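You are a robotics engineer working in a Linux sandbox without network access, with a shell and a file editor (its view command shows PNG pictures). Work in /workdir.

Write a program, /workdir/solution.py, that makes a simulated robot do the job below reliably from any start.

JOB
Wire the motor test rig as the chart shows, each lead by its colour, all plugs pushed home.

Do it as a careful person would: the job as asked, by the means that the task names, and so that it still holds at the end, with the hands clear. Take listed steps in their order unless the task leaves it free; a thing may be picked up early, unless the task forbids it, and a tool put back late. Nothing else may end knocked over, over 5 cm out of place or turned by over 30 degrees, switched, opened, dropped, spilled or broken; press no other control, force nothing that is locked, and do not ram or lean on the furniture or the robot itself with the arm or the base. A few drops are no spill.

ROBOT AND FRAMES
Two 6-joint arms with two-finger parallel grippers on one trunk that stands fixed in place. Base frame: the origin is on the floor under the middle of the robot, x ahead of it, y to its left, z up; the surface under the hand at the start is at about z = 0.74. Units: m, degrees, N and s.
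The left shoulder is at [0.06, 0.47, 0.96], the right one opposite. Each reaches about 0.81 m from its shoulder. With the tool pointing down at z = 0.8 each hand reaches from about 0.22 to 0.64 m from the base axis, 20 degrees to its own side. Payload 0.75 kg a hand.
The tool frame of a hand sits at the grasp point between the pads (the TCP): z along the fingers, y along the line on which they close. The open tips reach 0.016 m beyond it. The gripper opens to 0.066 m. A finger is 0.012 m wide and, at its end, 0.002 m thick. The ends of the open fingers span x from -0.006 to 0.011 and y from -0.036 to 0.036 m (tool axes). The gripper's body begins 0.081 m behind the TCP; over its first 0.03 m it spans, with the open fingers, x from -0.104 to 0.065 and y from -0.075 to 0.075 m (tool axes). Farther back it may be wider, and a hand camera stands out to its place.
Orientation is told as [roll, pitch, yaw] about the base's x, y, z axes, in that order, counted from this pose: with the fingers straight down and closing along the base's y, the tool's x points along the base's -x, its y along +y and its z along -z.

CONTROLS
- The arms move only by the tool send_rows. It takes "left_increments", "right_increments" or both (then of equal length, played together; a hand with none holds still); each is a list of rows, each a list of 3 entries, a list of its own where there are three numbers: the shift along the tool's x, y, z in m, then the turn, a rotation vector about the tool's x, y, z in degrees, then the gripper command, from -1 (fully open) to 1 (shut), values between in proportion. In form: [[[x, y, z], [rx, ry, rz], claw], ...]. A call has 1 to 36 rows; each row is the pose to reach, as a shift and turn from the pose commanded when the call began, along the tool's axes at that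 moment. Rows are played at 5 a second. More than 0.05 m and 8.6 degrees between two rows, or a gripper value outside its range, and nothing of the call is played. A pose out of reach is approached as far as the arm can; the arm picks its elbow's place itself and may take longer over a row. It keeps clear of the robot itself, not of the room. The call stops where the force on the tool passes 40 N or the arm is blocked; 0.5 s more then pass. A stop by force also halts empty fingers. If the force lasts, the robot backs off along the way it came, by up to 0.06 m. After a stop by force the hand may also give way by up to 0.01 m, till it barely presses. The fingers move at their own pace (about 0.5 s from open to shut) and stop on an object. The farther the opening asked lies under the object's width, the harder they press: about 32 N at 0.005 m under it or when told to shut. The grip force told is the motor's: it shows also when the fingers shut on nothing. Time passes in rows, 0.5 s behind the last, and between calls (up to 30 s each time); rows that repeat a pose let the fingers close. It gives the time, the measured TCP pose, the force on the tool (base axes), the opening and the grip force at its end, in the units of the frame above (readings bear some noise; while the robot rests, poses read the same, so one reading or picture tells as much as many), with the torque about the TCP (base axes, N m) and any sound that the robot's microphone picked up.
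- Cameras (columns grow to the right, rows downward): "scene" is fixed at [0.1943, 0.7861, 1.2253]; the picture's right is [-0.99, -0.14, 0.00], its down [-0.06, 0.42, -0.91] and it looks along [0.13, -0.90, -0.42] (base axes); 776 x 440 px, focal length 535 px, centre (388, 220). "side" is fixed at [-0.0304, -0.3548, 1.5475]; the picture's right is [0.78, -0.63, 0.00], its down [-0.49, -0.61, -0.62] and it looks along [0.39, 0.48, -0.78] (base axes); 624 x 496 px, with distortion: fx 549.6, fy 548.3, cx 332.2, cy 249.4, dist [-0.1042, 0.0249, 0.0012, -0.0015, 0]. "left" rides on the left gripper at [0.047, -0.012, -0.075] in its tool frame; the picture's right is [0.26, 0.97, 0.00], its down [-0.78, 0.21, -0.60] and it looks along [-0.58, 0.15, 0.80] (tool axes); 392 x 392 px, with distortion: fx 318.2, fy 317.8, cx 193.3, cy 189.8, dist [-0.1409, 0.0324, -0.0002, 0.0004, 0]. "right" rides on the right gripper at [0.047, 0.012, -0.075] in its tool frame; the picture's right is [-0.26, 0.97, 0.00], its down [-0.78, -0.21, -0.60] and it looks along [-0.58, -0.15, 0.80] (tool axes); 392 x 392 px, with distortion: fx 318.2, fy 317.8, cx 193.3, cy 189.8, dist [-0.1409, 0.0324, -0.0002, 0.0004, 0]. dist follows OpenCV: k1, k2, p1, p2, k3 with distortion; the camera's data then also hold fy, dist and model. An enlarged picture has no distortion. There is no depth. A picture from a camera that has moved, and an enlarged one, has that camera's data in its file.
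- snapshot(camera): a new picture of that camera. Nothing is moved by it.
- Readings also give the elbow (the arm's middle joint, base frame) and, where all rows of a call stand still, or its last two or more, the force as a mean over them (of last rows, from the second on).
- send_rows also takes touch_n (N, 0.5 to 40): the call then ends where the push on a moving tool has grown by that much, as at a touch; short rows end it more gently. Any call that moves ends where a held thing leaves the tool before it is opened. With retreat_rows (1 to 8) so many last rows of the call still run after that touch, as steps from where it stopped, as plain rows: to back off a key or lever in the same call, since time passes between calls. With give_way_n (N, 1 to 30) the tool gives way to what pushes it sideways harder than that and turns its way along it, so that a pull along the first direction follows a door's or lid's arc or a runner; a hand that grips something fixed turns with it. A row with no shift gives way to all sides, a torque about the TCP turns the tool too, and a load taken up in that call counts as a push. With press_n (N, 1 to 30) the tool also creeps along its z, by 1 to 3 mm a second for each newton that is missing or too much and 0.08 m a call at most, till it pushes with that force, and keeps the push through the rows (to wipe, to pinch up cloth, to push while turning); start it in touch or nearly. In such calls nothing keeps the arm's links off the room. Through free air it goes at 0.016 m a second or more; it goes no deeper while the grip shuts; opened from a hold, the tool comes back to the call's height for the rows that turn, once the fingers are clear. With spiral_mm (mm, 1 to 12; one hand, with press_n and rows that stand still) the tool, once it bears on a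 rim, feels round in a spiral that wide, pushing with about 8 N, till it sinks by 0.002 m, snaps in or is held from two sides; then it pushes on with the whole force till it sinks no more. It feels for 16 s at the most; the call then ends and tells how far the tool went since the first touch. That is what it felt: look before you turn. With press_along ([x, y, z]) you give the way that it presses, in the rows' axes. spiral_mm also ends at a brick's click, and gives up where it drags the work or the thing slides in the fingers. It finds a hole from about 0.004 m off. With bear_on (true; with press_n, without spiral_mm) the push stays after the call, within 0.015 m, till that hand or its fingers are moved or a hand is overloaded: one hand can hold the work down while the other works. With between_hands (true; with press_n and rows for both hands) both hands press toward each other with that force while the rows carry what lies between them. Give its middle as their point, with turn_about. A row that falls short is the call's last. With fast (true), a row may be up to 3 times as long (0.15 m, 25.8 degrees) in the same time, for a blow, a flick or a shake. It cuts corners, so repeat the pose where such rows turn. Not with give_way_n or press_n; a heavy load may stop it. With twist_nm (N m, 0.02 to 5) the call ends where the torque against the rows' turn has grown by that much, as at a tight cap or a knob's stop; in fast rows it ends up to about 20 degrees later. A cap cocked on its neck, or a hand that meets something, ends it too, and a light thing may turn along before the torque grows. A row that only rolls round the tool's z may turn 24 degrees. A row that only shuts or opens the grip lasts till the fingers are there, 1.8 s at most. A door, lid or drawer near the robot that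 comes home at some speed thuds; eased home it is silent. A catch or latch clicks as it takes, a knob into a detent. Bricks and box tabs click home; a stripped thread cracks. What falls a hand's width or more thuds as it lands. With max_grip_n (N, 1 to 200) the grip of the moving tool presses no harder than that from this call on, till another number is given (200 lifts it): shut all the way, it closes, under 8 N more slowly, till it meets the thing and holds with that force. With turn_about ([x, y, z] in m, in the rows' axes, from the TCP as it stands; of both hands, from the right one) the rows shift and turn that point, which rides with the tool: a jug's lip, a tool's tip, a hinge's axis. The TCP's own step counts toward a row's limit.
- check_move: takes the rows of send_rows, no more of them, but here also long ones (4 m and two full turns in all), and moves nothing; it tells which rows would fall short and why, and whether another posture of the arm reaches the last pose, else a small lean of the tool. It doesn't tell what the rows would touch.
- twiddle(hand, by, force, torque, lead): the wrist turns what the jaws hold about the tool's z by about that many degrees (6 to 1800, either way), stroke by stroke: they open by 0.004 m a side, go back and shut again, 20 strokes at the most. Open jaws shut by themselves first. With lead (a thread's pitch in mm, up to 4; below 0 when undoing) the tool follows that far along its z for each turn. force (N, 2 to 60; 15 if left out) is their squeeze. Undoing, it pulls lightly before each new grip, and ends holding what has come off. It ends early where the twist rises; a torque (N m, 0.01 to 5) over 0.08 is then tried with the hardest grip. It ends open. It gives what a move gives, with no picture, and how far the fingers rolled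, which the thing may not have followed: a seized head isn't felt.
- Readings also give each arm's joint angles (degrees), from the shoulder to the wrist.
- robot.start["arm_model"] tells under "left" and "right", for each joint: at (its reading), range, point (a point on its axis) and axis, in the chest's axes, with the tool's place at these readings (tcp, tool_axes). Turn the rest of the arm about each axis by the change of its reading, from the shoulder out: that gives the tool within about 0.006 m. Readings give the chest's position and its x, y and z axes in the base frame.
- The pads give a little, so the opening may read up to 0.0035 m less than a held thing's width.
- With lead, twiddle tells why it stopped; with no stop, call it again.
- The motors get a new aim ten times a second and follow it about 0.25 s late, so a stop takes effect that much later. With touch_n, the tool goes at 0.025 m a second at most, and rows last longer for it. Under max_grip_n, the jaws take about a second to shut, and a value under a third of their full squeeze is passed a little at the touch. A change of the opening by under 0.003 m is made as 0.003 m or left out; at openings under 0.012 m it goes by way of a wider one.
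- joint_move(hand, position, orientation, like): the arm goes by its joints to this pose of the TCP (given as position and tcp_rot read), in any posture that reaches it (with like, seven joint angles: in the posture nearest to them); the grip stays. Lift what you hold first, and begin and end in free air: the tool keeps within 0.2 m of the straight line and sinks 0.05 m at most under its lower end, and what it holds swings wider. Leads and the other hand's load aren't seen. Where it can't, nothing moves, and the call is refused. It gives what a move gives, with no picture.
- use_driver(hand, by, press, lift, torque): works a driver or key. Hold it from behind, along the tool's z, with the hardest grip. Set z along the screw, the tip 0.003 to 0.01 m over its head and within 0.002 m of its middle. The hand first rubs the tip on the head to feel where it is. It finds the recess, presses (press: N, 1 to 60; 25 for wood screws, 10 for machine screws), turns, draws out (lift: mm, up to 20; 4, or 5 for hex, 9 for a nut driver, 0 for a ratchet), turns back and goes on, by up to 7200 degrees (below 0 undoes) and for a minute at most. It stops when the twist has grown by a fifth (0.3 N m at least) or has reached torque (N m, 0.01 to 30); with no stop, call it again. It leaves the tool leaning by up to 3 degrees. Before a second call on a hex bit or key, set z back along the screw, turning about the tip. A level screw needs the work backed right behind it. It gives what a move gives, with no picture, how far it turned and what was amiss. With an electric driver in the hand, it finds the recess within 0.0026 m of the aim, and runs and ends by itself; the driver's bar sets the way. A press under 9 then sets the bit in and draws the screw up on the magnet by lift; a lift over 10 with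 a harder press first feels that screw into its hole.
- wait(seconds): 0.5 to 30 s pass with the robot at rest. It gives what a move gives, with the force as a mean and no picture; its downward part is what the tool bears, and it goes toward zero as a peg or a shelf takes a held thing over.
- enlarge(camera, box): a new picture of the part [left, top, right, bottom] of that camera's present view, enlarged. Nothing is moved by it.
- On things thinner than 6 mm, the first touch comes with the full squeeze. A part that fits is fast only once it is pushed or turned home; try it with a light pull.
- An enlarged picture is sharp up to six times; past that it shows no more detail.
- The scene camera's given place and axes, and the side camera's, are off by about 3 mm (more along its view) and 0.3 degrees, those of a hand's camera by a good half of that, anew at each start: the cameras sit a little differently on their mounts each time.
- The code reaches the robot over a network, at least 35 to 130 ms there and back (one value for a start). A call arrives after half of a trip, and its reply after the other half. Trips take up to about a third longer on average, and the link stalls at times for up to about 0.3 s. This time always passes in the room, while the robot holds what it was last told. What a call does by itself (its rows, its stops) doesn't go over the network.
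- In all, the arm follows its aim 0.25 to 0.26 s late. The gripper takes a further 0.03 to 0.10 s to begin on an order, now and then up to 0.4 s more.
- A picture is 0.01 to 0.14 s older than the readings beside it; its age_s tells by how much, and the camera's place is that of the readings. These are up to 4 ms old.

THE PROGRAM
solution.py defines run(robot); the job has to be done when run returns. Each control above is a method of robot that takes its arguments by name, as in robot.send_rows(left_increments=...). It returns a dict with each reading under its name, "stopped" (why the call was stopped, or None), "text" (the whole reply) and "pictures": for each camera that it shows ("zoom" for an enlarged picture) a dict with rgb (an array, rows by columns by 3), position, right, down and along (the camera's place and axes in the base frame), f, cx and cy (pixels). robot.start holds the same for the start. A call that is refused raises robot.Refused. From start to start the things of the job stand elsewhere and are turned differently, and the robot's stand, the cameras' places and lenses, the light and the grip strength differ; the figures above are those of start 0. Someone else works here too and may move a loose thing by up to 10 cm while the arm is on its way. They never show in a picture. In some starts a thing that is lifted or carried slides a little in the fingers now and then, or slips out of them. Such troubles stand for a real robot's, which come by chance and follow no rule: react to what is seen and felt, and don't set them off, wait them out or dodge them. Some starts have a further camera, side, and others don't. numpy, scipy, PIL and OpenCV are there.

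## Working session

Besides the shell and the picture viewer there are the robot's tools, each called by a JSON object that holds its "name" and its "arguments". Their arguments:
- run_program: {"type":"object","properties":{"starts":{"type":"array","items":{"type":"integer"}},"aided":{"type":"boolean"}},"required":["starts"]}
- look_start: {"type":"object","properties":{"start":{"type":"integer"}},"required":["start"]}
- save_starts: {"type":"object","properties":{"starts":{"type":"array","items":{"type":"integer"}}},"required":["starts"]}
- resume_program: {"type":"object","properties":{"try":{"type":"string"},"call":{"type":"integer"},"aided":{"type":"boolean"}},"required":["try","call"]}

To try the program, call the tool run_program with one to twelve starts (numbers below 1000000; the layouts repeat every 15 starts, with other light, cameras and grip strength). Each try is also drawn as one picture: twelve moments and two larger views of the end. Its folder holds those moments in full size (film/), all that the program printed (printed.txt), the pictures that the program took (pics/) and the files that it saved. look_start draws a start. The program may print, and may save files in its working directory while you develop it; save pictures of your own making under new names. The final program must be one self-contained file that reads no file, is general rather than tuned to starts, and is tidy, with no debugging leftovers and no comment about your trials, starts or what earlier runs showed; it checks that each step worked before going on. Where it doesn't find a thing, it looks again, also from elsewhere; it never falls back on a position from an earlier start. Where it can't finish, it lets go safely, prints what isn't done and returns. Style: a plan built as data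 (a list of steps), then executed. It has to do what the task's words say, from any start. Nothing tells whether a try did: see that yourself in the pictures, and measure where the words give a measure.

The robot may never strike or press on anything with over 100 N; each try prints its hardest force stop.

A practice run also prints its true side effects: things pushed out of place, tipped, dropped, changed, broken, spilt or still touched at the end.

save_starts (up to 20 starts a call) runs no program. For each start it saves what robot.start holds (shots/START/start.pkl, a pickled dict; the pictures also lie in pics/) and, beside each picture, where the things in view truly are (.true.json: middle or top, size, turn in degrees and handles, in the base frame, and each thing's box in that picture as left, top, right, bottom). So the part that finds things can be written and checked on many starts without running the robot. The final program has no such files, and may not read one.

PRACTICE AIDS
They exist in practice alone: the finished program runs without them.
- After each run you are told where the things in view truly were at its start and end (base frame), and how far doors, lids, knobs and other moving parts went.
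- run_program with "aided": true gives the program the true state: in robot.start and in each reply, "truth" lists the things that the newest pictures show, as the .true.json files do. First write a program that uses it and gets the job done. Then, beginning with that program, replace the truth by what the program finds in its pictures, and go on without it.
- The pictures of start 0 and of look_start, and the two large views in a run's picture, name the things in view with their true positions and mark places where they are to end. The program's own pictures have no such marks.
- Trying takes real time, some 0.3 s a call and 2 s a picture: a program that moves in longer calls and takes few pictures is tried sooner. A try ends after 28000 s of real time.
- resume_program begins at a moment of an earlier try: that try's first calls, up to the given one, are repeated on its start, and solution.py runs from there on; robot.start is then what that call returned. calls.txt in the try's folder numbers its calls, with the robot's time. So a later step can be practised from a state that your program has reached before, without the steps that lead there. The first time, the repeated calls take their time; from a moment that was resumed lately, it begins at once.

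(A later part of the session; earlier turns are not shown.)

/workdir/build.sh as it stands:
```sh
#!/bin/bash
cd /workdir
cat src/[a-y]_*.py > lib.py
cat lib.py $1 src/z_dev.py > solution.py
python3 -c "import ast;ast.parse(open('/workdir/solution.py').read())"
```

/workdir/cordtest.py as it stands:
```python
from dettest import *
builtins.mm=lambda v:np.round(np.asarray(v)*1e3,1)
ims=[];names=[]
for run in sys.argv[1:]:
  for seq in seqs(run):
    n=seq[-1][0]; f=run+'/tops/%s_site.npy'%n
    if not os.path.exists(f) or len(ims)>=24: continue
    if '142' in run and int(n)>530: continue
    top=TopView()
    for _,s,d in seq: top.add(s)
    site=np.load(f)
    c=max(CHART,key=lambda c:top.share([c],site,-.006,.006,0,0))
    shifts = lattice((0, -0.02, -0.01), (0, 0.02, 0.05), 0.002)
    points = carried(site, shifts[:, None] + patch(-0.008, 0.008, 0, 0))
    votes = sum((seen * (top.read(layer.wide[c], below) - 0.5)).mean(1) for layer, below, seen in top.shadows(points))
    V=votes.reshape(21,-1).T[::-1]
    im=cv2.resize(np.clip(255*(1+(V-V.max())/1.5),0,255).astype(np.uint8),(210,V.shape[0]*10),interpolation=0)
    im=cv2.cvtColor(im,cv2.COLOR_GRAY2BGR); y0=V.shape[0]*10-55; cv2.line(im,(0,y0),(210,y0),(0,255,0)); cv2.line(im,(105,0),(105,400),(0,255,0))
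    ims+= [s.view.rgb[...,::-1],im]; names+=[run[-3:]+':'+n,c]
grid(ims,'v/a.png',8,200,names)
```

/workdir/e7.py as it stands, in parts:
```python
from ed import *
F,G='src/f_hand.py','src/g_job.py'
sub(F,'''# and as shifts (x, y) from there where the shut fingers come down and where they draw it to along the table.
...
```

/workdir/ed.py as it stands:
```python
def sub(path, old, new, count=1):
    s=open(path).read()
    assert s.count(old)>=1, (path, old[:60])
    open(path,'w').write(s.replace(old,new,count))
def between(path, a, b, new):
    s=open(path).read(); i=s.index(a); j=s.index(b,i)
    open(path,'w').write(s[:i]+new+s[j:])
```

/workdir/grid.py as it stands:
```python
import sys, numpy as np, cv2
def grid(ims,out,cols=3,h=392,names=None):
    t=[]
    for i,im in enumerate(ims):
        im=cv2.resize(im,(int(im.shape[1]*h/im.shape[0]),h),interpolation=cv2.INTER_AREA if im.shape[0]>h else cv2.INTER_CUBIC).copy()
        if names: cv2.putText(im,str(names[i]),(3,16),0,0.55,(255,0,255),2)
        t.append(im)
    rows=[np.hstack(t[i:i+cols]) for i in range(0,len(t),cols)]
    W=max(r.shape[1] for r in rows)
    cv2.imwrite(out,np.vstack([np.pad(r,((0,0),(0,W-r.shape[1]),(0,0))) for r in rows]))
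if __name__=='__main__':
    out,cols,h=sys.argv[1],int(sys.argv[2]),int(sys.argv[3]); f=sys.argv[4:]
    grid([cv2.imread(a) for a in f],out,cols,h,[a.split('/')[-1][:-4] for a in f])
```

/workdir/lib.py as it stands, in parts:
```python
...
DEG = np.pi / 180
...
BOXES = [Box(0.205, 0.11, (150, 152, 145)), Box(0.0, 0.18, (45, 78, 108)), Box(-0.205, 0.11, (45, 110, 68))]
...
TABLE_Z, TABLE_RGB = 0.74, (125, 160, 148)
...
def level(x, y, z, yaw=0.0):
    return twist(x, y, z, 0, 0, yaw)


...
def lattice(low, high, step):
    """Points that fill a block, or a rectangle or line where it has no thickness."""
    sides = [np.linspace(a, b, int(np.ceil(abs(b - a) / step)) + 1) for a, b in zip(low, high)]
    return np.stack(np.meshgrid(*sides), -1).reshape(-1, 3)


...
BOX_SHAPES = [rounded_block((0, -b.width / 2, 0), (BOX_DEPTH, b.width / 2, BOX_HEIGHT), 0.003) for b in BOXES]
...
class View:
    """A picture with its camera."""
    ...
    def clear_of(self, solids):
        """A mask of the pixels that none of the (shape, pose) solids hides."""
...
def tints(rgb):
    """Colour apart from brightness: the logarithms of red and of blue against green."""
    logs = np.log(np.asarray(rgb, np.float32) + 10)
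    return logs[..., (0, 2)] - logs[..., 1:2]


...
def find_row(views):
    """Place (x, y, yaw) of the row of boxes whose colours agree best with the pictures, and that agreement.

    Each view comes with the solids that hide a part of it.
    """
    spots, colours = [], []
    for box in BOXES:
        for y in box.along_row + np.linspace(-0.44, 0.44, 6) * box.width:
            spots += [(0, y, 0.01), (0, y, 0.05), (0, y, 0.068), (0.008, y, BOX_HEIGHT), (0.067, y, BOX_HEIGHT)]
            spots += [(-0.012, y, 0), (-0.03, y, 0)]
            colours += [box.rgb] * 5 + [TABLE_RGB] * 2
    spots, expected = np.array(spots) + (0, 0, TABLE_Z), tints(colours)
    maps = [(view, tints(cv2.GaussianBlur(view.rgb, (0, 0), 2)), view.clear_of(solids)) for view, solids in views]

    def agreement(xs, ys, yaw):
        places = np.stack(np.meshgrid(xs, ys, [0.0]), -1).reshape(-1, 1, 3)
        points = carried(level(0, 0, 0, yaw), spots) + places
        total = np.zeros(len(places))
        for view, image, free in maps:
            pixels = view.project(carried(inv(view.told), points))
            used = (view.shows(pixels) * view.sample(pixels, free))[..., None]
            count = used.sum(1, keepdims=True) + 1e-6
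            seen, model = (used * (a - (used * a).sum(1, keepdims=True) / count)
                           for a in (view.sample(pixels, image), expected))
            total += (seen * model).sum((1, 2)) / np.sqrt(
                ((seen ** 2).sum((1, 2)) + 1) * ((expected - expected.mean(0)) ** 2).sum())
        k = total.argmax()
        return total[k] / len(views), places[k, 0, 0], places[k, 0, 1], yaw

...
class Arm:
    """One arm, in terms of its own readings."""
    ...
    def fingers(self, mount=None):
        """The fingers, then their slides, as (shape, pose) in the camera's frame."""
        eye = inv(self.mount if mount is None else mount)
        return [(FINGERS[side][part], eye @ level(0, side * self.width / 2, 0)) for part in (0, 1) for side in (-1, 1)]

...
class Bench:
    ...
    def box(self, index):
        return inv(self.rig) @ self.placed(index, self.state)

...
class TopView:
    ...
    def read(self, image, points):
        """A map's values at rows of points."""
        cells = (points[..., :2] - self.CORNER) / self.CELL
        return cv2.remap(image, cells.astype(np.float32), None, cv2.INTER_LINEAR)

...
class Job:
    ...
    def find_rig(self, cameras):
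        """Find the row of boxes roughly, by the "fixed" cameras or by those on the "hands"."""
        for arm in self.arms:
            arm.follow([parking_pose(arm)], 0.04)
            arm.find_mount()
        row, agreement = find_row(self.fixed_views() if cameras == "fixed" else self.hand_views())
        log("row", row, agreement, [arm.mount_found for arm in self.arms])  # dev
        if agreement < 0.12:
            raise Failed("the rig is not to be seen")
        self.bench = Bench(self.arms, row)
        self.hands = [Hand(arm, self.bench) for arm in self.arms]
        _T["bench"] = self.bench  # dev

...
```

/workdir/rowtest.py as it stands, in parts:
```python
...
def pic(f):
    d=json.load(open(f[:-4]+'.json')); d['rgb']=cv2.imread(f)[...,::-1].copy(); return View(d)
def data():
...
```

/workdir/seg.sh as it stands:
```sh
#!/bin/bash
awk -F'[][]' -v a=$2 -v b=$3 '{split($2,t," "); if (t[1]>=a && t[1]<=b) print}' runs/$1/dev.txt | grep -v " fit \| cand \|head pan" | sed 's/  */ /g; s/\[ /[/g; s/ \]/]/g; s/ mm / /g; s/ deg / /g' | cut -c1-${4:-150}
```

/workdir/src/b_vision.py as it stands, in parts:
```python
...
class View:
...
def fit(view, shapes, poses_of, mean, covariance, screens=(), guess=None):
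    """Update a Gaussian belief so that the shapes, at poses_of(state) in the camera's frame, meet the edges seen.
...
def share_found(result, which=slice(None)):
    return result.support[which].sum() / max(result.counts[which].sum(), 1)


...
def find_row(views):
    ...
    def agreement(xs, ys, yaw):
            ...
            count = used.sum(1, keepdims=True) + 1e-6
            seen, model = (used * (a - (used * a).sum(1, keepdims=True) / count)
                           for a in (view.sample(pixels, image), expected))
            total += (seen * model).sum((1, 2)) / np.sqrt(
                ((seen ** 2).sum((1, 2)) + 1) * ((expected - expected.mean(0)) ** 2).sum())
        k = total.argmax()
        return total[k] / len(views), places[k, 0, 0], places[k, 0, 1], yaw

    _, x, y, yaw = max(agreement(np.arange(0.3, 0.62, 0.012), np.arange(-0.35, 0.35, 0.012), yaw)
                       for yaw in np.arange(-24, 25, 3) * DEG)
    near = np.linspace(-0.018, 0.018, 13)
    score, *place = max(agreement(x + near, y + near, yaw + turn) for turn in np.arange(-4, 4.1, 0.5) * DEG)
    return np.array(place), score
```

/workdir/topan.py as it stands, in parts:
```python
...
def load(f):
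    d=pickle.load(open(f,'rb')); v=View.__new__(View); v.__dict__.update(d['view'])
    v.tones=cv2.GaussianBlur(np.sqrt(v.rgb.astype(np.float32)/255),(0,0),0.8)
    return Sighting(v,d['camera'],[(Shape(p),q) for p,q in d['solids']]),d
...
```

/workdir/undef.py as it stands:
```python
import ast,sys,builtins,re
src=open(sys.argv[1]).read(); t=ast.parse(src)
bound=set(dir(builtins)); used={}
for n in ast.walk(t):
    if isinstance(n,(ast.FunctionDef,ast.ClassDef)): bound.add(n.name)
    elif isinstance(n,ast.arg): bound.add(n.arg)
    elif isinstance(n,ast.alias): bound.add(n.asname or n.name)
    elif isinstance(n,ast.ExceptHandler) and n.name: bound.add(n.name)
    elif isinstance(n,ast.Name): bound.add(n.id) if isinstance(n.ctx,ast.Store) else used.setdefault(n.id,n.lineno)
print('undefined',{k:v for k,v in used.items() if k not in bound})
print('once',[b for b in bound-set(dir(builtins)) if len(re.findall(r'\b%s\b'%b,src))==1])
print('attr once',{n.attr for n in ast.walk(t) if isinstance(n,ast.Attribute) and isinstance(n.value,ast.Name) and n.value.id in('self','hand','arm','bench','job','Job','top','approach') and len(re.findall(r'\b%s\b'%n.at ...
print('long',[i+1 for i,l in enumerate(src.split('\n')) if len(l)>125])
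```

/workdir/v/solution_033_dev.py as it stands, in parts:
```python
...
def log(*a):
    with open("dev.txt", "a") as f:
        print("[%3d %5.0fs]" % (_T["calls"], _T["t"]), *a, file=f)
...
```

```bash
cd /workdir && cat > e11.py <<'EOF'
from ed import *
v='src/b_vision.py'
s=open(v).read(); i=s.index("    _, x, y, yaw = max(agreement(")
tail=s[i:]; j=tail.index("    return np.array(place), score\n")+len("    return np.array(place), score\n")
new='''    def outlined(view, solids, place):
        return fit(view, BOX_SHAPES, lambda row: [inv(view.told) @ level(*row[:2], TABLE_Z, row[2])
                                                  @ level(0, box.along_row, 0) for box in BOXES],
                   np.array(place), np.diag([0.015, 0.02, 3 * DEG]) ** 2, solids)

    rough = sorted((agreement(np.arange(0.3, 0.62, 0.01), np.arange(-0.35, 0.35, 0.01), yaw)
                    for yaw in np.arange(-24, 25, 3) * DEG), reverse=True)
    best = max((outlined(*view, place) for view in views for _, *place in rough[:8]),
               key=lambda result: result.support.sum() * share_found(result) ** 2)
    return best.state, share_found(best)
'''
open(v,'w').write(s[:i]+new+tail[j:])
EOF
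cp src/b_vision.py v/b_vision_033.py; python3 e11.py && ./build.sh /dev/null && OMP_NUM_THREADS=1 python3 rowtest.py
```

```text
30 [[4.4, 4.1, 0.4], [8.3, 8.7, 0.7], [11.9, 13.3, 1.0]] time 9.8 scores [0.83  0.86  0.915]
145 4 [ 11.9 -13.3  -0.9] 0.94 10.2
14 4 [ 7.4 -8.2 -1. ] 0.91 10.8
135 4 [5.  9.3 0.4] 0.86 9.3
149 4 [ 2.1 -9.3 -0.9] 0.92 9.7
157 4 [ 8.7  4.5 -0. ] 0.89 9.2
131 4 [-8.3 -4.4 -0.5] 0.86 9.3
147 4 [-4.4 -7.9 -0.7] 0.96 10.5
163 4 [-7.3 -4.5 -0.7] 0.95 9.3
```

```bash
cd /workdir && cat > rowtest2.py <<'EOF'
from rowtest import *
class R:
    def __init__(s,start): s.start=start
TRUE={}
for k,fs,true in data(): TRUE[k%15]=true
def two(a):
    kind,k,x=a
    if kind=='shot':
        s=pickle.load(open(f'shots/{k}/start.pkl','rb')); views=[(View(s['pictures']['scene']),[])]
    elif kind=='scene': views=[(pic(f),[]) for f in x if 'scene' in f]
    elif kind=='hands':
        run,fs=x; r=R(pickle.load(open(run+'/log.pkl','rb'))['start']); arms={n:Arm(r,n) for n in('left','right')}
        views=[(pic(f),arms['left' if 'left' in f else 'right'].fingers()) for f in fs]
    row,score=find_row(views)
    return kind,k,np.round((row-TRUE.get(k%15,np.zeros(3)))*(1e3,1e3,1/DEG),1),round(score,2)
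if __name__=='__main__':
    from multiprocessing import Pool
    jobs=[('shot',k,None) for k in range(20)]+[('scene',k,fs) for k,fs,_ in data()]
    for run in glob.glob('runs/0[23]*'):
        if not os.path.exists(run+'/dev.txt'): continue
        rows=[l for l in open(run+'/dev.txt') if '] row ' in l]
        if len(rows)>1:
            c=int(rows[1][1:4]); L=pickle.load(open(run+'/log.pkl','rb'))['log']
            files=sorted((f for f in glob.glob(run+'/pics/*.png') if '/000_' not in f),key=lambda f:int(f.split('/')[-1].split('_')[0]))
            calls=[i+1 for i,(n,k,o) in enumerate(L) if n in('snapshot','enlarge')]
            fs=[f for cc,f in zip(calls,files) if cc<=c][-4:]
            if all('left' in f or 'right' in f for f in fs): jobs.append(('hands',int(run.split('start')[1]),(run,fs)))
    Rr=Pool(2).map(two,jobs)
    print(sorted(TRUE))
    for kind in('shot','scene','hands'):
        Q=[r for r in Rr if r[0]==kind]
        print(kind,len(Q),'scores',np.percentile([r[3] for r in Q],[0,10,50]))
        for r in sorted(Q,key=lambda r:-norm(r[2]*(1,1,5)))[:5]: print('  ',*r)
EOF
OMP_NUM_THREADS=1 python3 rowtest2.py
```

```text
[0, 1, 2, 3, 4, 5, 6, 7, 8, 9, 10, 11, 12, 13, 14]
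shot 20 scores [0.65  0.719 0.875]
   shot 2 [  7.7 -15.4  -0.9] 0.71
   shot 15 [13.9 -7.7  0.1] 0.92
   shot 9 [13.7 -5.  -0.3] 0.79
   shot 12 [ 9.6  5.4 -1.1] 0.65
   shot 14 [ 7.8 -8.1 -1. ] 0.92
scene 30 scores [0.58  0.754 0.9  ]
   scene 107 [  0.3 -32.4  -0.4] 0.58
   scene 131 [-12.2  17.6  -0.5] 0.6
   scene 145 [ 11.9 -13.3  -0.9] 0.94
   scene 140 [12.9  8.5  0. ] 0.7
   scene 172 [  4.8 -13.1  -0.1] 0.91
hands 6 scores [0.63  0.67  0.795]
   hands 187 [34.3  3.9 -2.3] 0.71
   hands 1 [ 6.4  2.9 -3.3] 0.83
   hands 14 [  2.6 -17.   -0.2] 0.89
   hands 2 [-12.4   5.4  -0.3] 0.63
   hands 12 [  6.3 -10.9   0.2] 0.84
```

```bash
cd /workdir && cat > e12.py <<'EOF'
from ed import *
v='src/b_vision.py'
sub(v,'''    """Place (x, y, yaw) of the row of boxes whose colours agree best with the pictures, and that agreement.

    Each view comes with the solids that hide a part of it.
''','''    """Place (x, y, yaw) of the row of boxes, sought by colour and then by outline, and the share of outline found.

    Each view comes with the solids that hide a part of it.
''')
sub(v,'''    def agreement(xs, ys, yaw):
        places = np.stack(np.meshgrid(xs, ys, [0.0]), -1).reshape(-1, 1, 3)
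''','''    places = lattice((0.3, -0.35, 0), (0.62, 0.35, 0), 0.01)[:, None]

    def by_colour(yaw):
''')
sub(v,'''    maps = [(view, tints(cv2.GaussianBlur(view.rgb, (0, 0), 2)), view.clear_of(solids)) for view, solids in views]

    places''','''    maps = [(view, tints(cv2.GaussianBlur(view.rgb, (0, 0), 2)), view.clear_of(solids)) for view, solids in views]
    places''')
between(v,'        k = total.argmax()\n','    best = max((outlined','''        return total.max(), *places[total.argmax(), 0, :2], yaw

    def by_outline(view, solids, place):
        def poses_of(row):
            return [inv(view.told) @ level(*row[:2], TABLE_Z, row[2]) @ level(0, box.along_row, 0) for box in BOXES]

        return fit(view, BOX_SHAPES, poses_of, np.array(place), np.diag([0.015, 0.02, 3 * DEG]) ** 2, solids)

    rough = sorted(map(by_colour, np.arange(-24, 25, 3) * DEG), reverse=True)
''')
sub(v,'max((outlined(*view, place)','max((by_outline(*view, place)')
j='src/g_job.py'
sub(j,'row, agreement = find_row','row, share = find_row')
sub(j,'log("row", row, agreement,','log("row", row, share,')
sub(j,'if agreement < 0.12:','if share < 0.4:')
EOF
python3 e12.py && ./build.sh /dev/null && OMP_NUM_THREADS=1 python3 rowtest.py | head -4; sed -n '/^def find_row/,/^# ---/p' lib.py; ./seg.sh 033_start172 354 385 150 | cut -c1-150; python3 cordtest.py runs/033_start172
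```

```text
30 [[4.4, 4.1, 0.4], [8.3, 8.7, 0.7], [11.9, 13.3, 1.0]] time 8.9 scores [0.83  0.86  0.915]
145 4 [ 11.9 -13.3  -0.9] 0.94 8.9
14 4 [ 7.4 -8.2 -1. ] 0.91 9.3
135 4 [5.  9.3 0.4] 0.86 9.1
def find_row(views):
    """Place (x, y, yaw) of the row of boxes, sought by colour and then by outline, and the share of outline found.

    Each view comes with the solids that hide a part of it.
    """
    spots, colours = [], []
    for box in BOXES:
        for y in box.along_row + np.linspace(-0.44, 0.44, 6) * box.width:
            spots += [(0, y, 0.01), (0, y, 0.05), (0, y, 0.068), (0.008, y, BOX_HEIGHT), (0.067, y, BOX_HEIGHT)]
            spots += [(-0.012, y, 0), (-0.03, y, 0)]
            colours += [box.rgb] * 5 + [TABLE_RGB] * 2
    spots, expected = np.array(spots) + (0, 0, TABLE_Z), tints(colours)
    maps = [(view, tints(cv2.GaussianBlur(view.rgb, (0, 0), 2)), view.clear_of(solids)) for view, solids in views]
    places = lattice((0.3, -0.35, 0), (0.62, 0.35, 0), 0.01)[:, None]

    def by_colour(yaw):
        points = carried(level(0, 0, 0, yaw), spots) + places
        total = np.zeros(len(places))
        for view, image, free in maps:
            pixels = view.project(carried(inv(view.told), points))
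            used = (view.shows(pixels) * view.sample(pixels, free))[..., None]
            count = used.sum(1, keepdims=True) + 1e-6
            seen, model = (used * (a - (used * a).sum(1, keepdims=True) / count)
                           for a in (view.sample(pixels, image), expected))
            total += (seen * model).sum((1, 2)) / np.sqrt(
                ((seen ** 2).sum((1, 2)) + 1) * ((expected - expected.mean(0)) ** 2).sum())
        return total.max(), *places[total.argmax(), 0, :2], yaw

    def by_outline(view, solids, place):
        def poses_of(row):
            return [inv(view.told) @ level(*row[:2], TABLE_Z, row[2]) @ level(0, box.along_row, 0) for box in BOXES]

        return fit(view, BOX_SHAPES, poses_of, np.array(place), np.diag([0.015, 0.02, 3 * DEG]) ** 2, solids)

    rough = sorted(map(by_colour, np.arange(-24, 25, 3) * DEG), reverse=True)
    best = max((by_outline(*view, place) for view in views for _, *place in rough[:8]),
               key=lambda result: result.support.sum() * share_found(result) ** 2)
    return best.state, share_found(best)


# ---------------------------------------------------------------- the arms
[354 579s] go right [-132. -11.2 170.] miss [-2. 3.5 5.] [0.9 -0.2 0.4] [53. 49. 43. 3. 92. 55.] [-1.1 -2.3 -0.6]
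[355 579s] choose [-73.3 48.8] 63 ('-47.5 r[14.0, 0.0, 20.0] right tilt 25 along 2', [-16.0, 8.0], [-72.0, -12.0])
[355 579s] choose drag [-73.3 48.8] 63 ('-12.0 r[14.0, 0.0, 0.0] right tilt 25 along -39', [0.0, 0.0], [-48.0, -48.0])
[356 595s] go right [-96.1 -15.8 73.2] miss [2.1 -2.1 5.8] [0.4 -0.1 -0.2] [49. 41. 82. 16. 35. -38.] [1.1 0.1 1.2]
[357 595s] cord [0. 0.] votes 2.50 6
[359 599s] go right [-89.5 8.7 31.8] miss [-0. 6.1 3.5] [0.5 -0.7 0.2] [49. 48. 76. 16. 34. -38.] [-1.9 -3.8 0.4]
[360 600s] go right [-89.5 8.7 31.8] miss [0.3 -1.4 0.9] [0. -0.1 0.2] [50. 49. 75. 15. 34. -37.] [-2.5 -2.2 1.]
[362 603s] go right [-89.5 8.7 18.8] miss [0.2 -1. -0.4] [-0. 0. -0.2] [50. 50. 75. 16. 33. -38.] [-0.7 -1.9 7.3]
[363 604s] width 0.0
[365 608s] go right [-89.5 8.7 29.8] miss [5. 2. 8.5] [1.1 -0.8 -0.1] [50. 49. 75. 15. 34. -37.] [2.6 1.8 -0.9]
[366 609s] go right [-89.5 8.7 29.8] miss [2.9 0.3 2.2] [0.2 -0.5 -0.2] [50. 49. 75. 16. 34. -37.] [0.7 1.1 -2.2]
[367 610s] go right [-89.5 8.7 29.8] miss [-2.7 0.7 -0.4] [-0.1 0.1 -0.1] [50. 49. 75. 16. 34. -38.] [-0.7 0.1 -1.7]
[368 612s] width 0.0
[370 614s] go right [-89.5 8.7 40.8] miss [0.6 0. -0.6] [-0. 0.1 0.3] [50. 47. 75. 15. 35. -36.] [2.6 2.9 -0.9]
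[371 616s] width 0.0
[372 617s] FAILED connect ['blue'] the fingers closed on too little
[374 620s] go right [-97.5 -16.2 96.4] miss [-0.1 1.6 1.5] [-0. 0.2 -0.2] [49. 37. 83. 15. 38. -37.] [2.6 3.9 -0.7]
[375 626s] === connect blue ['OUT B']
[376 630s] go left [-170. 48.8 170.] miss [-4. -6.8 3.6] [-1. -0.1 -0.2] [53. 39. 60. 10. 86. 53.] [-3.4 4.7 -0.1]
[377 631s] go left [-170. 48.8 170.] miss [0.7 0.2 -0.3] [-0.4 0.1 0.] [53. 40. 59. 10. 87. 54.] [-2.7 3. -0.7]
[379 633s] go left [-190. 78.1 170.] miss [0.8 4. 7.] [-0.3 -0.4 0.1] [53. 33. 73. 11. 80. 53.] [1.7 -3.1 -0.9]
[380 634s] go left [-190. 78.1 170.] miss [-1.4 0.3 1.2] [0.2 -0.1 0.1] [53. 32. 73. 11. 80. 52.] [2.6 -4.1 0.5]
[383 641s] go right [-120. -51.9 170.] miss [1. 7.6 2.1] [1. -0.5 -0.] [49. 43. 55. 4. 89. 49.] [-3.3 -4.8 0.1]
[384 641s] choose [-122.2 8.1] 79 ('8.0 r[0.0, 0.0, 0.0] right tilt 30 along -3', [0.0, 0.0], [0.0, 0.0])
[384 641s] --> OUT B
[385 647s] go right [-129.7 -30. 72.7] miss [0.7 -2. 1.5] [0.1 0. 0.2] [49. 34. 95. 30. 26. -55.] [0.2 -0.6 0.9]
```

View /workdir/v/a.png

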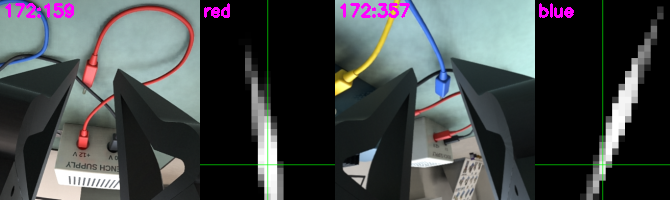

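```bash
cd /workdir && ./build.sh /dev/null && cp solution.py v/solution_034_dev.py && grep -v '# dev$' lib.py > solution.py && cp solution.py v/solution_034.py && python3 undef.py solution.py; awk 'length>120' solution.py; grep -n "save_top\|truth\|_T\[\| log(" solution.py
```

```text
undefined {}
once []
attr once set()
long []
```

{"name": "run_program", "arguments": {"starts": [190,191,192,193,194,196,197,198]}}

```text
start 190: the program ran to its end; ended at 758 s after 467 calls; force stops 0; side effects: none; picture: runs/034_start190/film.png
truly, at the start (base frame, m): black test lead middle [0.363, -0.049, 0.743]; black banana plug middle [0.422, 0.03, 0.746], turned -52.0 degrees; black banana plug middle [0.454, -0.011, 0.746], turned -52.0 degrees; red test lead middle [0.311, 0.178, 0.743]; red banana plug middle [0.41, 0.174, 0.746], turned -108.0 degrees; red banana plug middle [0.394, 0.125, 0.746], turned -108.0 degrees; yellow test lead middle [0.387, -0.222, 0.744]; yellow banana plug middle [0.485, -0.242, 0.746], turned -114.0 degrees; yellow banana plug middle [0.464, -0.281, 0.746], turned -114.0 degrees; blue test lead middle [0.381, -0.193, 0.745]; blue banana plug middle [0.435, -0.119, 0.746], turned -61.0 degrees; blue banana plug middle [0.486, -0.164, 0.746], turned -62.0 degrees; wiring chart middle [0.704, -0.073, 0.873], turned -93.0 degrees
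truly, at the end (base frame, m): black test lead middle [0.424, 0.115, 0.763]; black banana plug middle [0.5, 0.217, 0.774], turned -90.0 degrees; black banana plug middle [0.5, 0.014, 0.774], turned -90.0 degrees; red test lead middle [0.41, 0.114, 0.758]; red banana plug middle [0.5, 0.173, 0.774], turned -90.0 degrees; red banana plug middle [0.5, 0.056, 0.774], turned -90.0 degrees; yellow test lead middle [0.423, -0.112, 0.768]; yellow banana plug middle [0.5, -0.034, 0.774], turned 90.0 degrees; yellow banana plug middle [0.5, -0.193, 0.774], turned -161.0 degrees; blue test lead middle [0.416, -0.149, 0.757]; blue banana plug middle [0.5, -0.076, 0.774], turned -90.0 degrees; blue banana plug middle [0.5, -0.237, 0.774], turned -91.0 degrees; blue resistor block middle [0.412, -0.498, 0.765], turned -90.0 degrees; capacitor block middle [0.412, -0.55, 0.766], turned -90.0 degrees; transistor block middle [0.482, -0.498, 0.766], turned -90.0 degrees; lamp block middle [0.412, -0.602, 0.768], turned -90.0 degrees

start 191: the program ran to its end; ended at 915 s after 526 calls; force stops 0; side effects: none; picture: runs/034_start191/film.png
truly, at the start (base frame, m): black test lead middle [0.27, 0.046, 0.744]; black banana plug middle [0.373, 0.061, 0.746], turned -92.0 degrees; black banana plug middle [0.355, 0.006, 0.746], turned -96.0 degrees; red test lead middle [0.306, 0.198, 0.743]; red banana plug middle [0.403, 0.218, 0.746], turned -94.0 degrees; red banana plug middle [0.4, 0.166, 0.746], turned -94.0 degrees; yellow test lead middle [0.327, -0.269, 0.743]; yellow banana plug middle [0.419, -0.231, 0.746], turned -83.0 degrees; yellow banana plug middle [0.425, -0.283, 0.746], turned -83.0 degrees; blue test lead middle [0.301,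 -0.019, 0.743]; blue banana plug middle [0.397, -0.038, 0.746], turned -117.0 degrees; blue banana plug middle [0.375, -0.086, 0.746], turned -118.0 degrees; transistor block middle [0.432, -0.548, 0.766], turned -90.0 degrees; blue resistor block middle [0.362, -0.548, 0.765], turned -90.0 degrees; wiring chart middle [0.66, -0.03, 0.873], turned -91.0 degrees; purple resistor block middle [0.432, -0.6, 0.765], turned -90.0 degrees
truly, at the end (base frame, m): black test lead middle [0.374, 0.063, 0.761]; black banana plug middle [0.45, 0.167, 0.774], turned -90.0 degrees; black banana plug middle [0.45, -0.036, 0.774], turned -90.0 degrees; red test lead middle [0.361, 0.074, 0.757]; red banana plug middle [0.45, 0.123, 0.774], turned -90.0 degrees; red banana plug middle [0.45, 0.006, 0.774], turned -90.0 degrees; yellow test lead middle [0.365, -0.163, 0.758]; yellow banana plug middle [0.45, -0.084, 0.774], turned -90.0 degrees; yellow banana plug middle [0.45, -0.243, 0.774], turned -90.0 degrees; blue test lead middle [0.366, -0.21, 0.76]; blue banana plug middle [0.45, -0.126, 0.774], turned -90.0 degrees; blue banana plug middle [0.45, -0.287, 0.774], turned -90.0 degrees; blue resistor block middle [0.362, -0.548, 0.765], turned -90.0 degrees; capacitor block middle [0.362, -0.6, 0.766], turned -90.0 degrees; transistor block middle [0.432, -0.548, 0.766], turned -90.0 degrees; block holder middle [0.397, -0.6, 0.748], turned -90.0 degrees
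Step connect black: the left arm does not get there.
Step inspect M 2: the plug in M 2 stood out and was pushed again.

start 192: the program ran to its end; ended at 663 s after 419 calls; force stops 0; side effects: none; picture: runs/034_start192/film.png
truly, at the start (base frame, m): black test lead middle [0.297, 0.144, 0.743]; black banana plug middle [0.377, 0.2, 0.746], turned -72.0 degrees; black banana plug middle [0.395, 0.151, 0.746], turned -70.0 degrees; red test lead middle [0.248, 0.226, 0.743]; red banana plug middle [0.319, 0.294, 0.746], turned -61.0 degrees; red banana plug middle [0.344, 0.248, 0.746], turned -61.0 degrees; yellow test lead middle [0.284, -0.079, 0.743]; yellow banana plug middle [0.378, -0.05, 0.746], turned -88.0 degrees; yellow banana plug middle [0.38, -0.102, 0.746], turned -88.0 degrees; blue test lead middle [0.282, 0.125, 0.745]; blue banana plug middle [0.379, 0.086, 0.746], turned -126.0 degrees; blue banana plug middle [0.339, 0.05, 0.746], turned -121.0 degrees; blue resistor block middle [0.362, -0.398, 0.765], turned -90.0 degrees
truly, at the end (base frame, m): black test lead middle [0.374, 0.214, 0.763]; black banana plug middle [0.45, 0.317, 0.774], turned -89.0 degrees; black banana plug middle [0.45, 0.114, 0.774], turned -90.0 degrees; red test lead middle [0.36, 0.217, 0.758]; red banana plug middle [0.45, 0.273, 0.774], turned -90.0 degrees; red banana plug middle [0.45, 0.156, 0.774], turned -90.0 degrees; yellow test lead middle [0.367, -0.024, 0.758]; yellow banana plug middle [0.45, 0.066, 0.774], turned -90.0 degrees; yellow banana plug middle [0.45, -0.093, 0.774], turned -90.0 degrees; blue test lead middle [0.367, -0.047, 0.76]; blue banana plug middle [0.45, 0.024, 0.774], turned -90.0 degrees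; blue banana plug middle [0.45, -0.137, 0.774], turned -90.0 degrees; blue resistor block middle [0.362, -0.398, 0.765], turned -90.0 degrees; capacitor block middle [0.362, -0.45, 0.766], turned -90.0 degrees; lamp block middle [0.362, -0.502, 0.768], turned -90.0 degrees; transistor block middle [0.432, -0.398, 0.766], turned -90.0 degrees

start 193: the program ran to its end; ended at 927 s after 493 calls; force stops 0; side effects: none; picture: runs/034_start193/film.png
truly, at the start (base frame, m): black test lead middle [0.265, 0.052, 0.744]; black banana plug middle [0.358, 0.017, 0.746], turned -125.0 degrees; black banana plug middle [0.326, -0.025, 0.746], turned -125.0 degrees; red test lead middle [0.267, 0.117, 0.744]; red banana plug middle [0.345, 0.181, 0.746], turned -63.0 degrees; red banana plug middle [0.361, 0.133, 0.746], turned -64.0 degrees; yellow test lead middle [0.318, -0.362, 0.743]; yellow banana plug middle [0.384, -0.288, 0.746], turned -57.0 degrees; yellow banana plug middle [0.412, -0.331, 0.746], turned -57.0 degrees; blue test lead middle [0.333, 0.03, 0.743]; blue banana plug middle [0.428, 0.001, 0.746], turned -123.0 degrees; blue banana plug middle [0.4, -0.042, 0.746], turned -123.0 degrees; wiring chart middle [0.646, -0.089, 0.873], turned -89.0 degrees
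truly, at the end (base frame, m): black test lead middle [0.374, 0.065, 0.765]; black banana plug middle [0.45, 0.167, 0.774], turned -90.0 degrees; black banana plug middle [0.45, -0.036, 0.774], turned -90.0 degrees; red test lead middle [0.36, 0.064, 0.758]; red banana plug middle [0.45, 0.123, 0.774], turned -90.0 degrees; red banana plug middle [0.45, 0.006, 0.774], turned -90.0 degrees; yellow test lead middle [0.365, -0.163, 0.758]; yellow banana plug middle [0.45, -0.084, 0.774], turned -90.0 degrees; yellow banana plug middle [0.45, -0.243, 0.774], turned -90.0 degrees; blue test lead middle [0.365, -0.209, 0.76]; blue banana plug middle [0.45, -0.126, 0.774], turned -90.0 degrees; blue banana plug middle [0.45, -0.287, 0.774], turned -90.0 degrees; blue resistor block middle [0.362, -0.548, 0.765], turned -90.0 degrees; capacitor block middle [0.362, -0.6, 0.766], turned -90.0 degrees; transistor block middle [0.432, -0.548, 0.766], turned -90.0 degrees; block holder middle [0.397, -0.6, 0.748], turned -90.0 degrees
Step connect yellow: the plug sits badly in the fingers.

start 194: the program ran to its end; ended at 807 s after 510 calls; force stops 0; side effects: none; picture: runs/034_start194/film.png
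truly, at the start (base frame, m): black test lead middle [0.312, 0.008, 0.743]; black banana plug middle [0.41, 0.0, 0.746], turned -110.0 degrees; black banana plug middle [0.393, -0.049, 0.746], turned -110.0 degrees; red test lead middle [0.31, 0.118, 0.743]; red banana plug middle [0.409, 0.117, 0.746], turned -106.0 degrees; red banana plug middle [0.394, 0.067, 0.746], turned -106.0 degrees; yellow test lead middle [0.344, -0.313, 0.743]; yellow banana plug middle [0.44, -0.288, 0.746], turned -91.0 degrees; yellow banana plug middle [0.439, -0.34, 0.746], turned -91.0 degrees; blue test lead middle [0.311, -0.149, 0.743]; blue banana plug middle [0.401, -0.109, 0.746], turned -82.0 degrees; blue banana plug middle [0.409, -0.161, 0.746], turned -82.0 degrees
truly, at the end (base frame, m): black test lead middle [0.424, 0.067, 0.765]; black banana plug middle [0.5, 0.167, 0.774], turned -90.0 degrees; black banana plug middle [0.5, -0.036, 0.774], turned -90.0 degrees; red test lead middle [0.41, 0.065, 0.758]; red banana plug middle [0.5, 0.123, 0.774], turned -90.0 degrees; red banana plug middle [0.5, 0.006, 0.774], turned -90.0 degrees; yellow test lead middle [0.415, -0.162, 0.76]; yellow banana plug middle [0.5, -0.084, 0.774], turned -90.0 degrees; yellow banana plug middle [0.5, -0.243, 0.774], turned -90.0 degrees; blue test lead middle [0.416, -0.206, 0.758]; blue banana plug middle [0.5, -0.126, 0.774], turned -90.0 degrees; blue banana plug middle [0.5, -0.287, 0.774], turned -90.0 degrees; blue resistor block middle [0.412, -0.548, 0.765], turned -90.0 degrees; capacitor block middle [0.412, -0.6, 0.766], turned -90.0 degrees; transistor block middle [0.482, -0.548, 0.766], turned -90.0 degrees; block holder middle [0.447, -0.6, 0.748], turned -90.0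 degrees
Step connect red: the left hand is held up.

start 196: the program ran to its end; ended at 810 s after 502 calls; force stops 0; side effects: none; picture: runs/034_start196/film.png
truly, at the start (base frame, m): black test lead middle [0.334, 0.249, 0.743]; black banana plug middle [0.432, 0.256, 0.746], turned -101.0 degrees; black banana plug middle [0.422, 0.205, 0.746], turned -101.0 degrees; red test lead middle [0.318, 0.399, 0.743]; red banana plug middle [0.416, 0.386, 0.746], turned -113.0 degrees; red banana plug middle [0.395, 0.338, 0.746], turned -113.0 degrees; yellow test lead middle [0.242, -0.057, 0.743]; yellow banana plug middle [0.317, 0.007, 0.746], turned -65.0 degrees; yellow banana plug middle [0.339, -0.04, 0.746], turned -65.0 degrees; blue test lead middle [0.252, 0.11, 0.743]; blue banana plug middle [0.344, 0.147, 0.746], turned -84.0 degrees; blue banana plug middle [0.349, 0.095, 0.746], turned -84.0 degrees; wiring chart middle [0.645, 0.065, 0.873], turned -89.0 degrees; blue resistor block middle [0.362, -0.348, 0.765], turned -90.0 degrees; transistor block middle [0.432, -0.348, 0.766], turned -90.0 degrees; capacitor block middle [0.362, -0.4, 0.766], turned -90.0 degrees
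truly, at the end (base frame, m): black test lead middle [0.374, 0.265, 0.765]; black banana plug middle [0.45, 0.367, 0.774], turned -90.0 degrees; black banana plug middle [0.45, 0.164, 0.774], turned -90.0 degrees; red test lead middle [0.36, 0.264, 0.758]; red banana plug middle [0.45, 0.323, 0.774], turned -90.0 degrees; red banana plug middle [0.45, 0.206, 0.774], turned -90.0 degrees; yellow test lead middle [0.367, 0.027, 0.758]; yellow banana plug middle [0.45, 0.116, 0.774], turned -90.0 degrees; yellow banana plug middle [0.45, -0.043, 0.774], turned -90.0 degrees; blue test lead middle [0.368, 0.004, 0.759]; blue banana plug middle [0.45, 0.074, 0.774], turned -90.0 degrees; blue banana plug middle [0.45, -0.087, 0.774], turned -90.0 degrees; capacitor block middle [0.362, -0.4, 0.766], turned -90.0 degrees; blue resistor block middle [0.362, -0.348, 0.765], turned -90.0 degrees; lamp block middle [0.362, -0.452, 0.768], turned -90.0 degrees; block holder middle [0.397, -0.4, 0.748], turned -90.0 degrees

start 197: the program ran to its end; ended at 847 s after 479 calls; force stops 0; side effects: none; picture: runs/034_start197/film.png
truly, at the start (base frame, m): black test lead middle [0.388, 0.095, 0.743]; black banana plug middle [0.486, 0.105, 0.746], turned -99.0 degrees; black banana plug middle [0.478, 0.054, 0.746], turned -99.0 degrees; red test lead middle [0.378, 0.244, 0.743]; red banana plug middle [0.475, 0.263, 0.746], turned -94.0 degrees; red banana plug middle [0.471, 0.211, 0.746], turned -94.0 degrees; yellow test lead middle [0.306, -0.243, 0.743]; yellow banana plug middle [0.383, -0.18, 0.746], turned -66.0 degrees; yellow banana plug middle [0.404, -0.228, 0.746], turned -66.0 degrees; blue test lead middle [0.354, -0.058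, 0.743]; blue banana plug middle [0.428, 0.007, 0.746], turned -64.0 degrees; blue banana plug middle [0.451, -0.04, 0.746], turned -64.0 degrees; blue resistor block middle [0.412, -0.498, 0.765], turned -90.0 degrees; transistor block middle [0.482, -0.498, 0.766], turned -90.0 degrees; capacitor block middle [0.412, -0.55, 0.766], turned -90.0 degrees; wiring chart middle [0.716, 0.032, 0.873], turned -87.0 degrees
truly, at the end (base frame, m): black test lead middle [0.424, 0.116, 0.762]; black banana plug middle [0.5, 0.217, 0.774], turned -89.0 degrees; black banana plug middle [0.5, 0.014, 0.774], turned -91.0 degrees; red test lead middle [0.41, 0.118, 0.758]; red banana plug middle [0.5, 0.173, 0.774], turned -90.0 degrees; red banana plug middle [0.5, 0.056, 0.774], turned -90.0 degrees; yellow test lead middle [0.417, -0.123, 0.757]; yellow banana plug middle [0.5, -0.034, 0.774], turned -90.0 degrees; yellow banana plug middle [0.5, -0.193, 0.774], turned -90.0 degrees; blue test lead middle [0.417, -0.146, 0.759]; blue banana plug middle [0.5, -0.076, 0.774], turned -90.0 degrees; blue banana plug middle [0.5, -0.237, 0.774], turned -90.0 degrees; blue resistor block middle [0.412, -0.498, 0.765], turned -90.0 degrees; capacitor block middle [0.412, -0.55, 0.766], turned -90.0 degrees; transistor block middle [0.482, -0.498, 0.766], turned -90.0 degrees; lamp block middle [0.412, -0.602, 0.768], turned -90.0 degrees

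start 198: the program ran to its end; ended at 783 s after 468 calls; force stops 0; side effects: none; picture: runs/034_start198/film.png
truly, at the start (base frame, m): black test lead middle [0.333, 0.071, 0.743]; black banana plug middle [0.424, 0.11, 0.746], turned -82.0 degrees; black banana plug middle [0.431, 0.059, 0.746], turned -82.0 degrees; red test lead middle [0.269, 0.16, 0.743]; red banana plug middle [0.34, 0.229, 0.746], turned -61.0 degrees; red banana plug middle [0.365, 0.184, 0.746], turned -61.0 degrees; yellow test lead middle [0.334, -0.19, 0.743]; yellow banana plug middle [0.43, -0.166, 0.746], turned -92.0 degrees; yellow banana plug middle [0.428, -0.218, 0.746], turned -92.0 degrees; blue test lead middle [0.257, -0.05, 0.743]; blue banana plug middle [0.356, -0.049, 0.746], turned -104.0 degrees; blue banana plug middle [0.343, -0.099, 0.746], turned -104.0 degrees; wiring chart middle [0.655, -0.072, 0.873], turned -92.0 degrees
truly, at the end (base frame, m): black test lead middle [0.375, 0.115, 0.761]; black banana plug middle [0.45, 0.217, 0.774], turned -90.0 degrees; black banana plug middle [0.45, 0.014, 0.774], turned -90.0 degrees; red test lead middle [0.36, 0.114, 0.759]; red banana plug middle [0.45, 0.173, 0.774], turned -90.0 degrees; red banana plug middle [0.45, 0.056, 0.774], turned -90.0 degrees; yellow test lead middle [0.369, -0.122, 0.759]; yellow banana plug middle [0.45, -0.034, 0.774], turned -90.0 degrees; yellow banana plug middle [0.45, -0.193, 0.774], turned -90.0 degrees; blue test lead middle [0.365, -0.152, 0.76]; blue banana plug middle [0.45, -0.076, 0.774], turned -90.0 degrees; blue banana plug middle [0.45, -0.237, 0.774], turned -90.0 degrees; blue resistor block middle [0.362, -0.498, 0.765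], turned -90.0 degrees; capacitor block middle [0.362, -0.55, 0.766], turned -90.0 degrees; transistor block middle [0.432, -0.498, 0.766], turned -90.0 degrees; block holder middle [0.397, -0.55, 0.748], turned -90.0 degrees
Step inspect M 2: the plug in M 2 stood out and was pushed again.
Step inspect OUT B: the plug in OUT B stood out and was pushed again.
```

```bash
cd /workdir && python3 grid.py v/a.png 4 300 $(ls runs/034_start190/pics/*zoom.png | tail -8)
```

```text
(no output)
```

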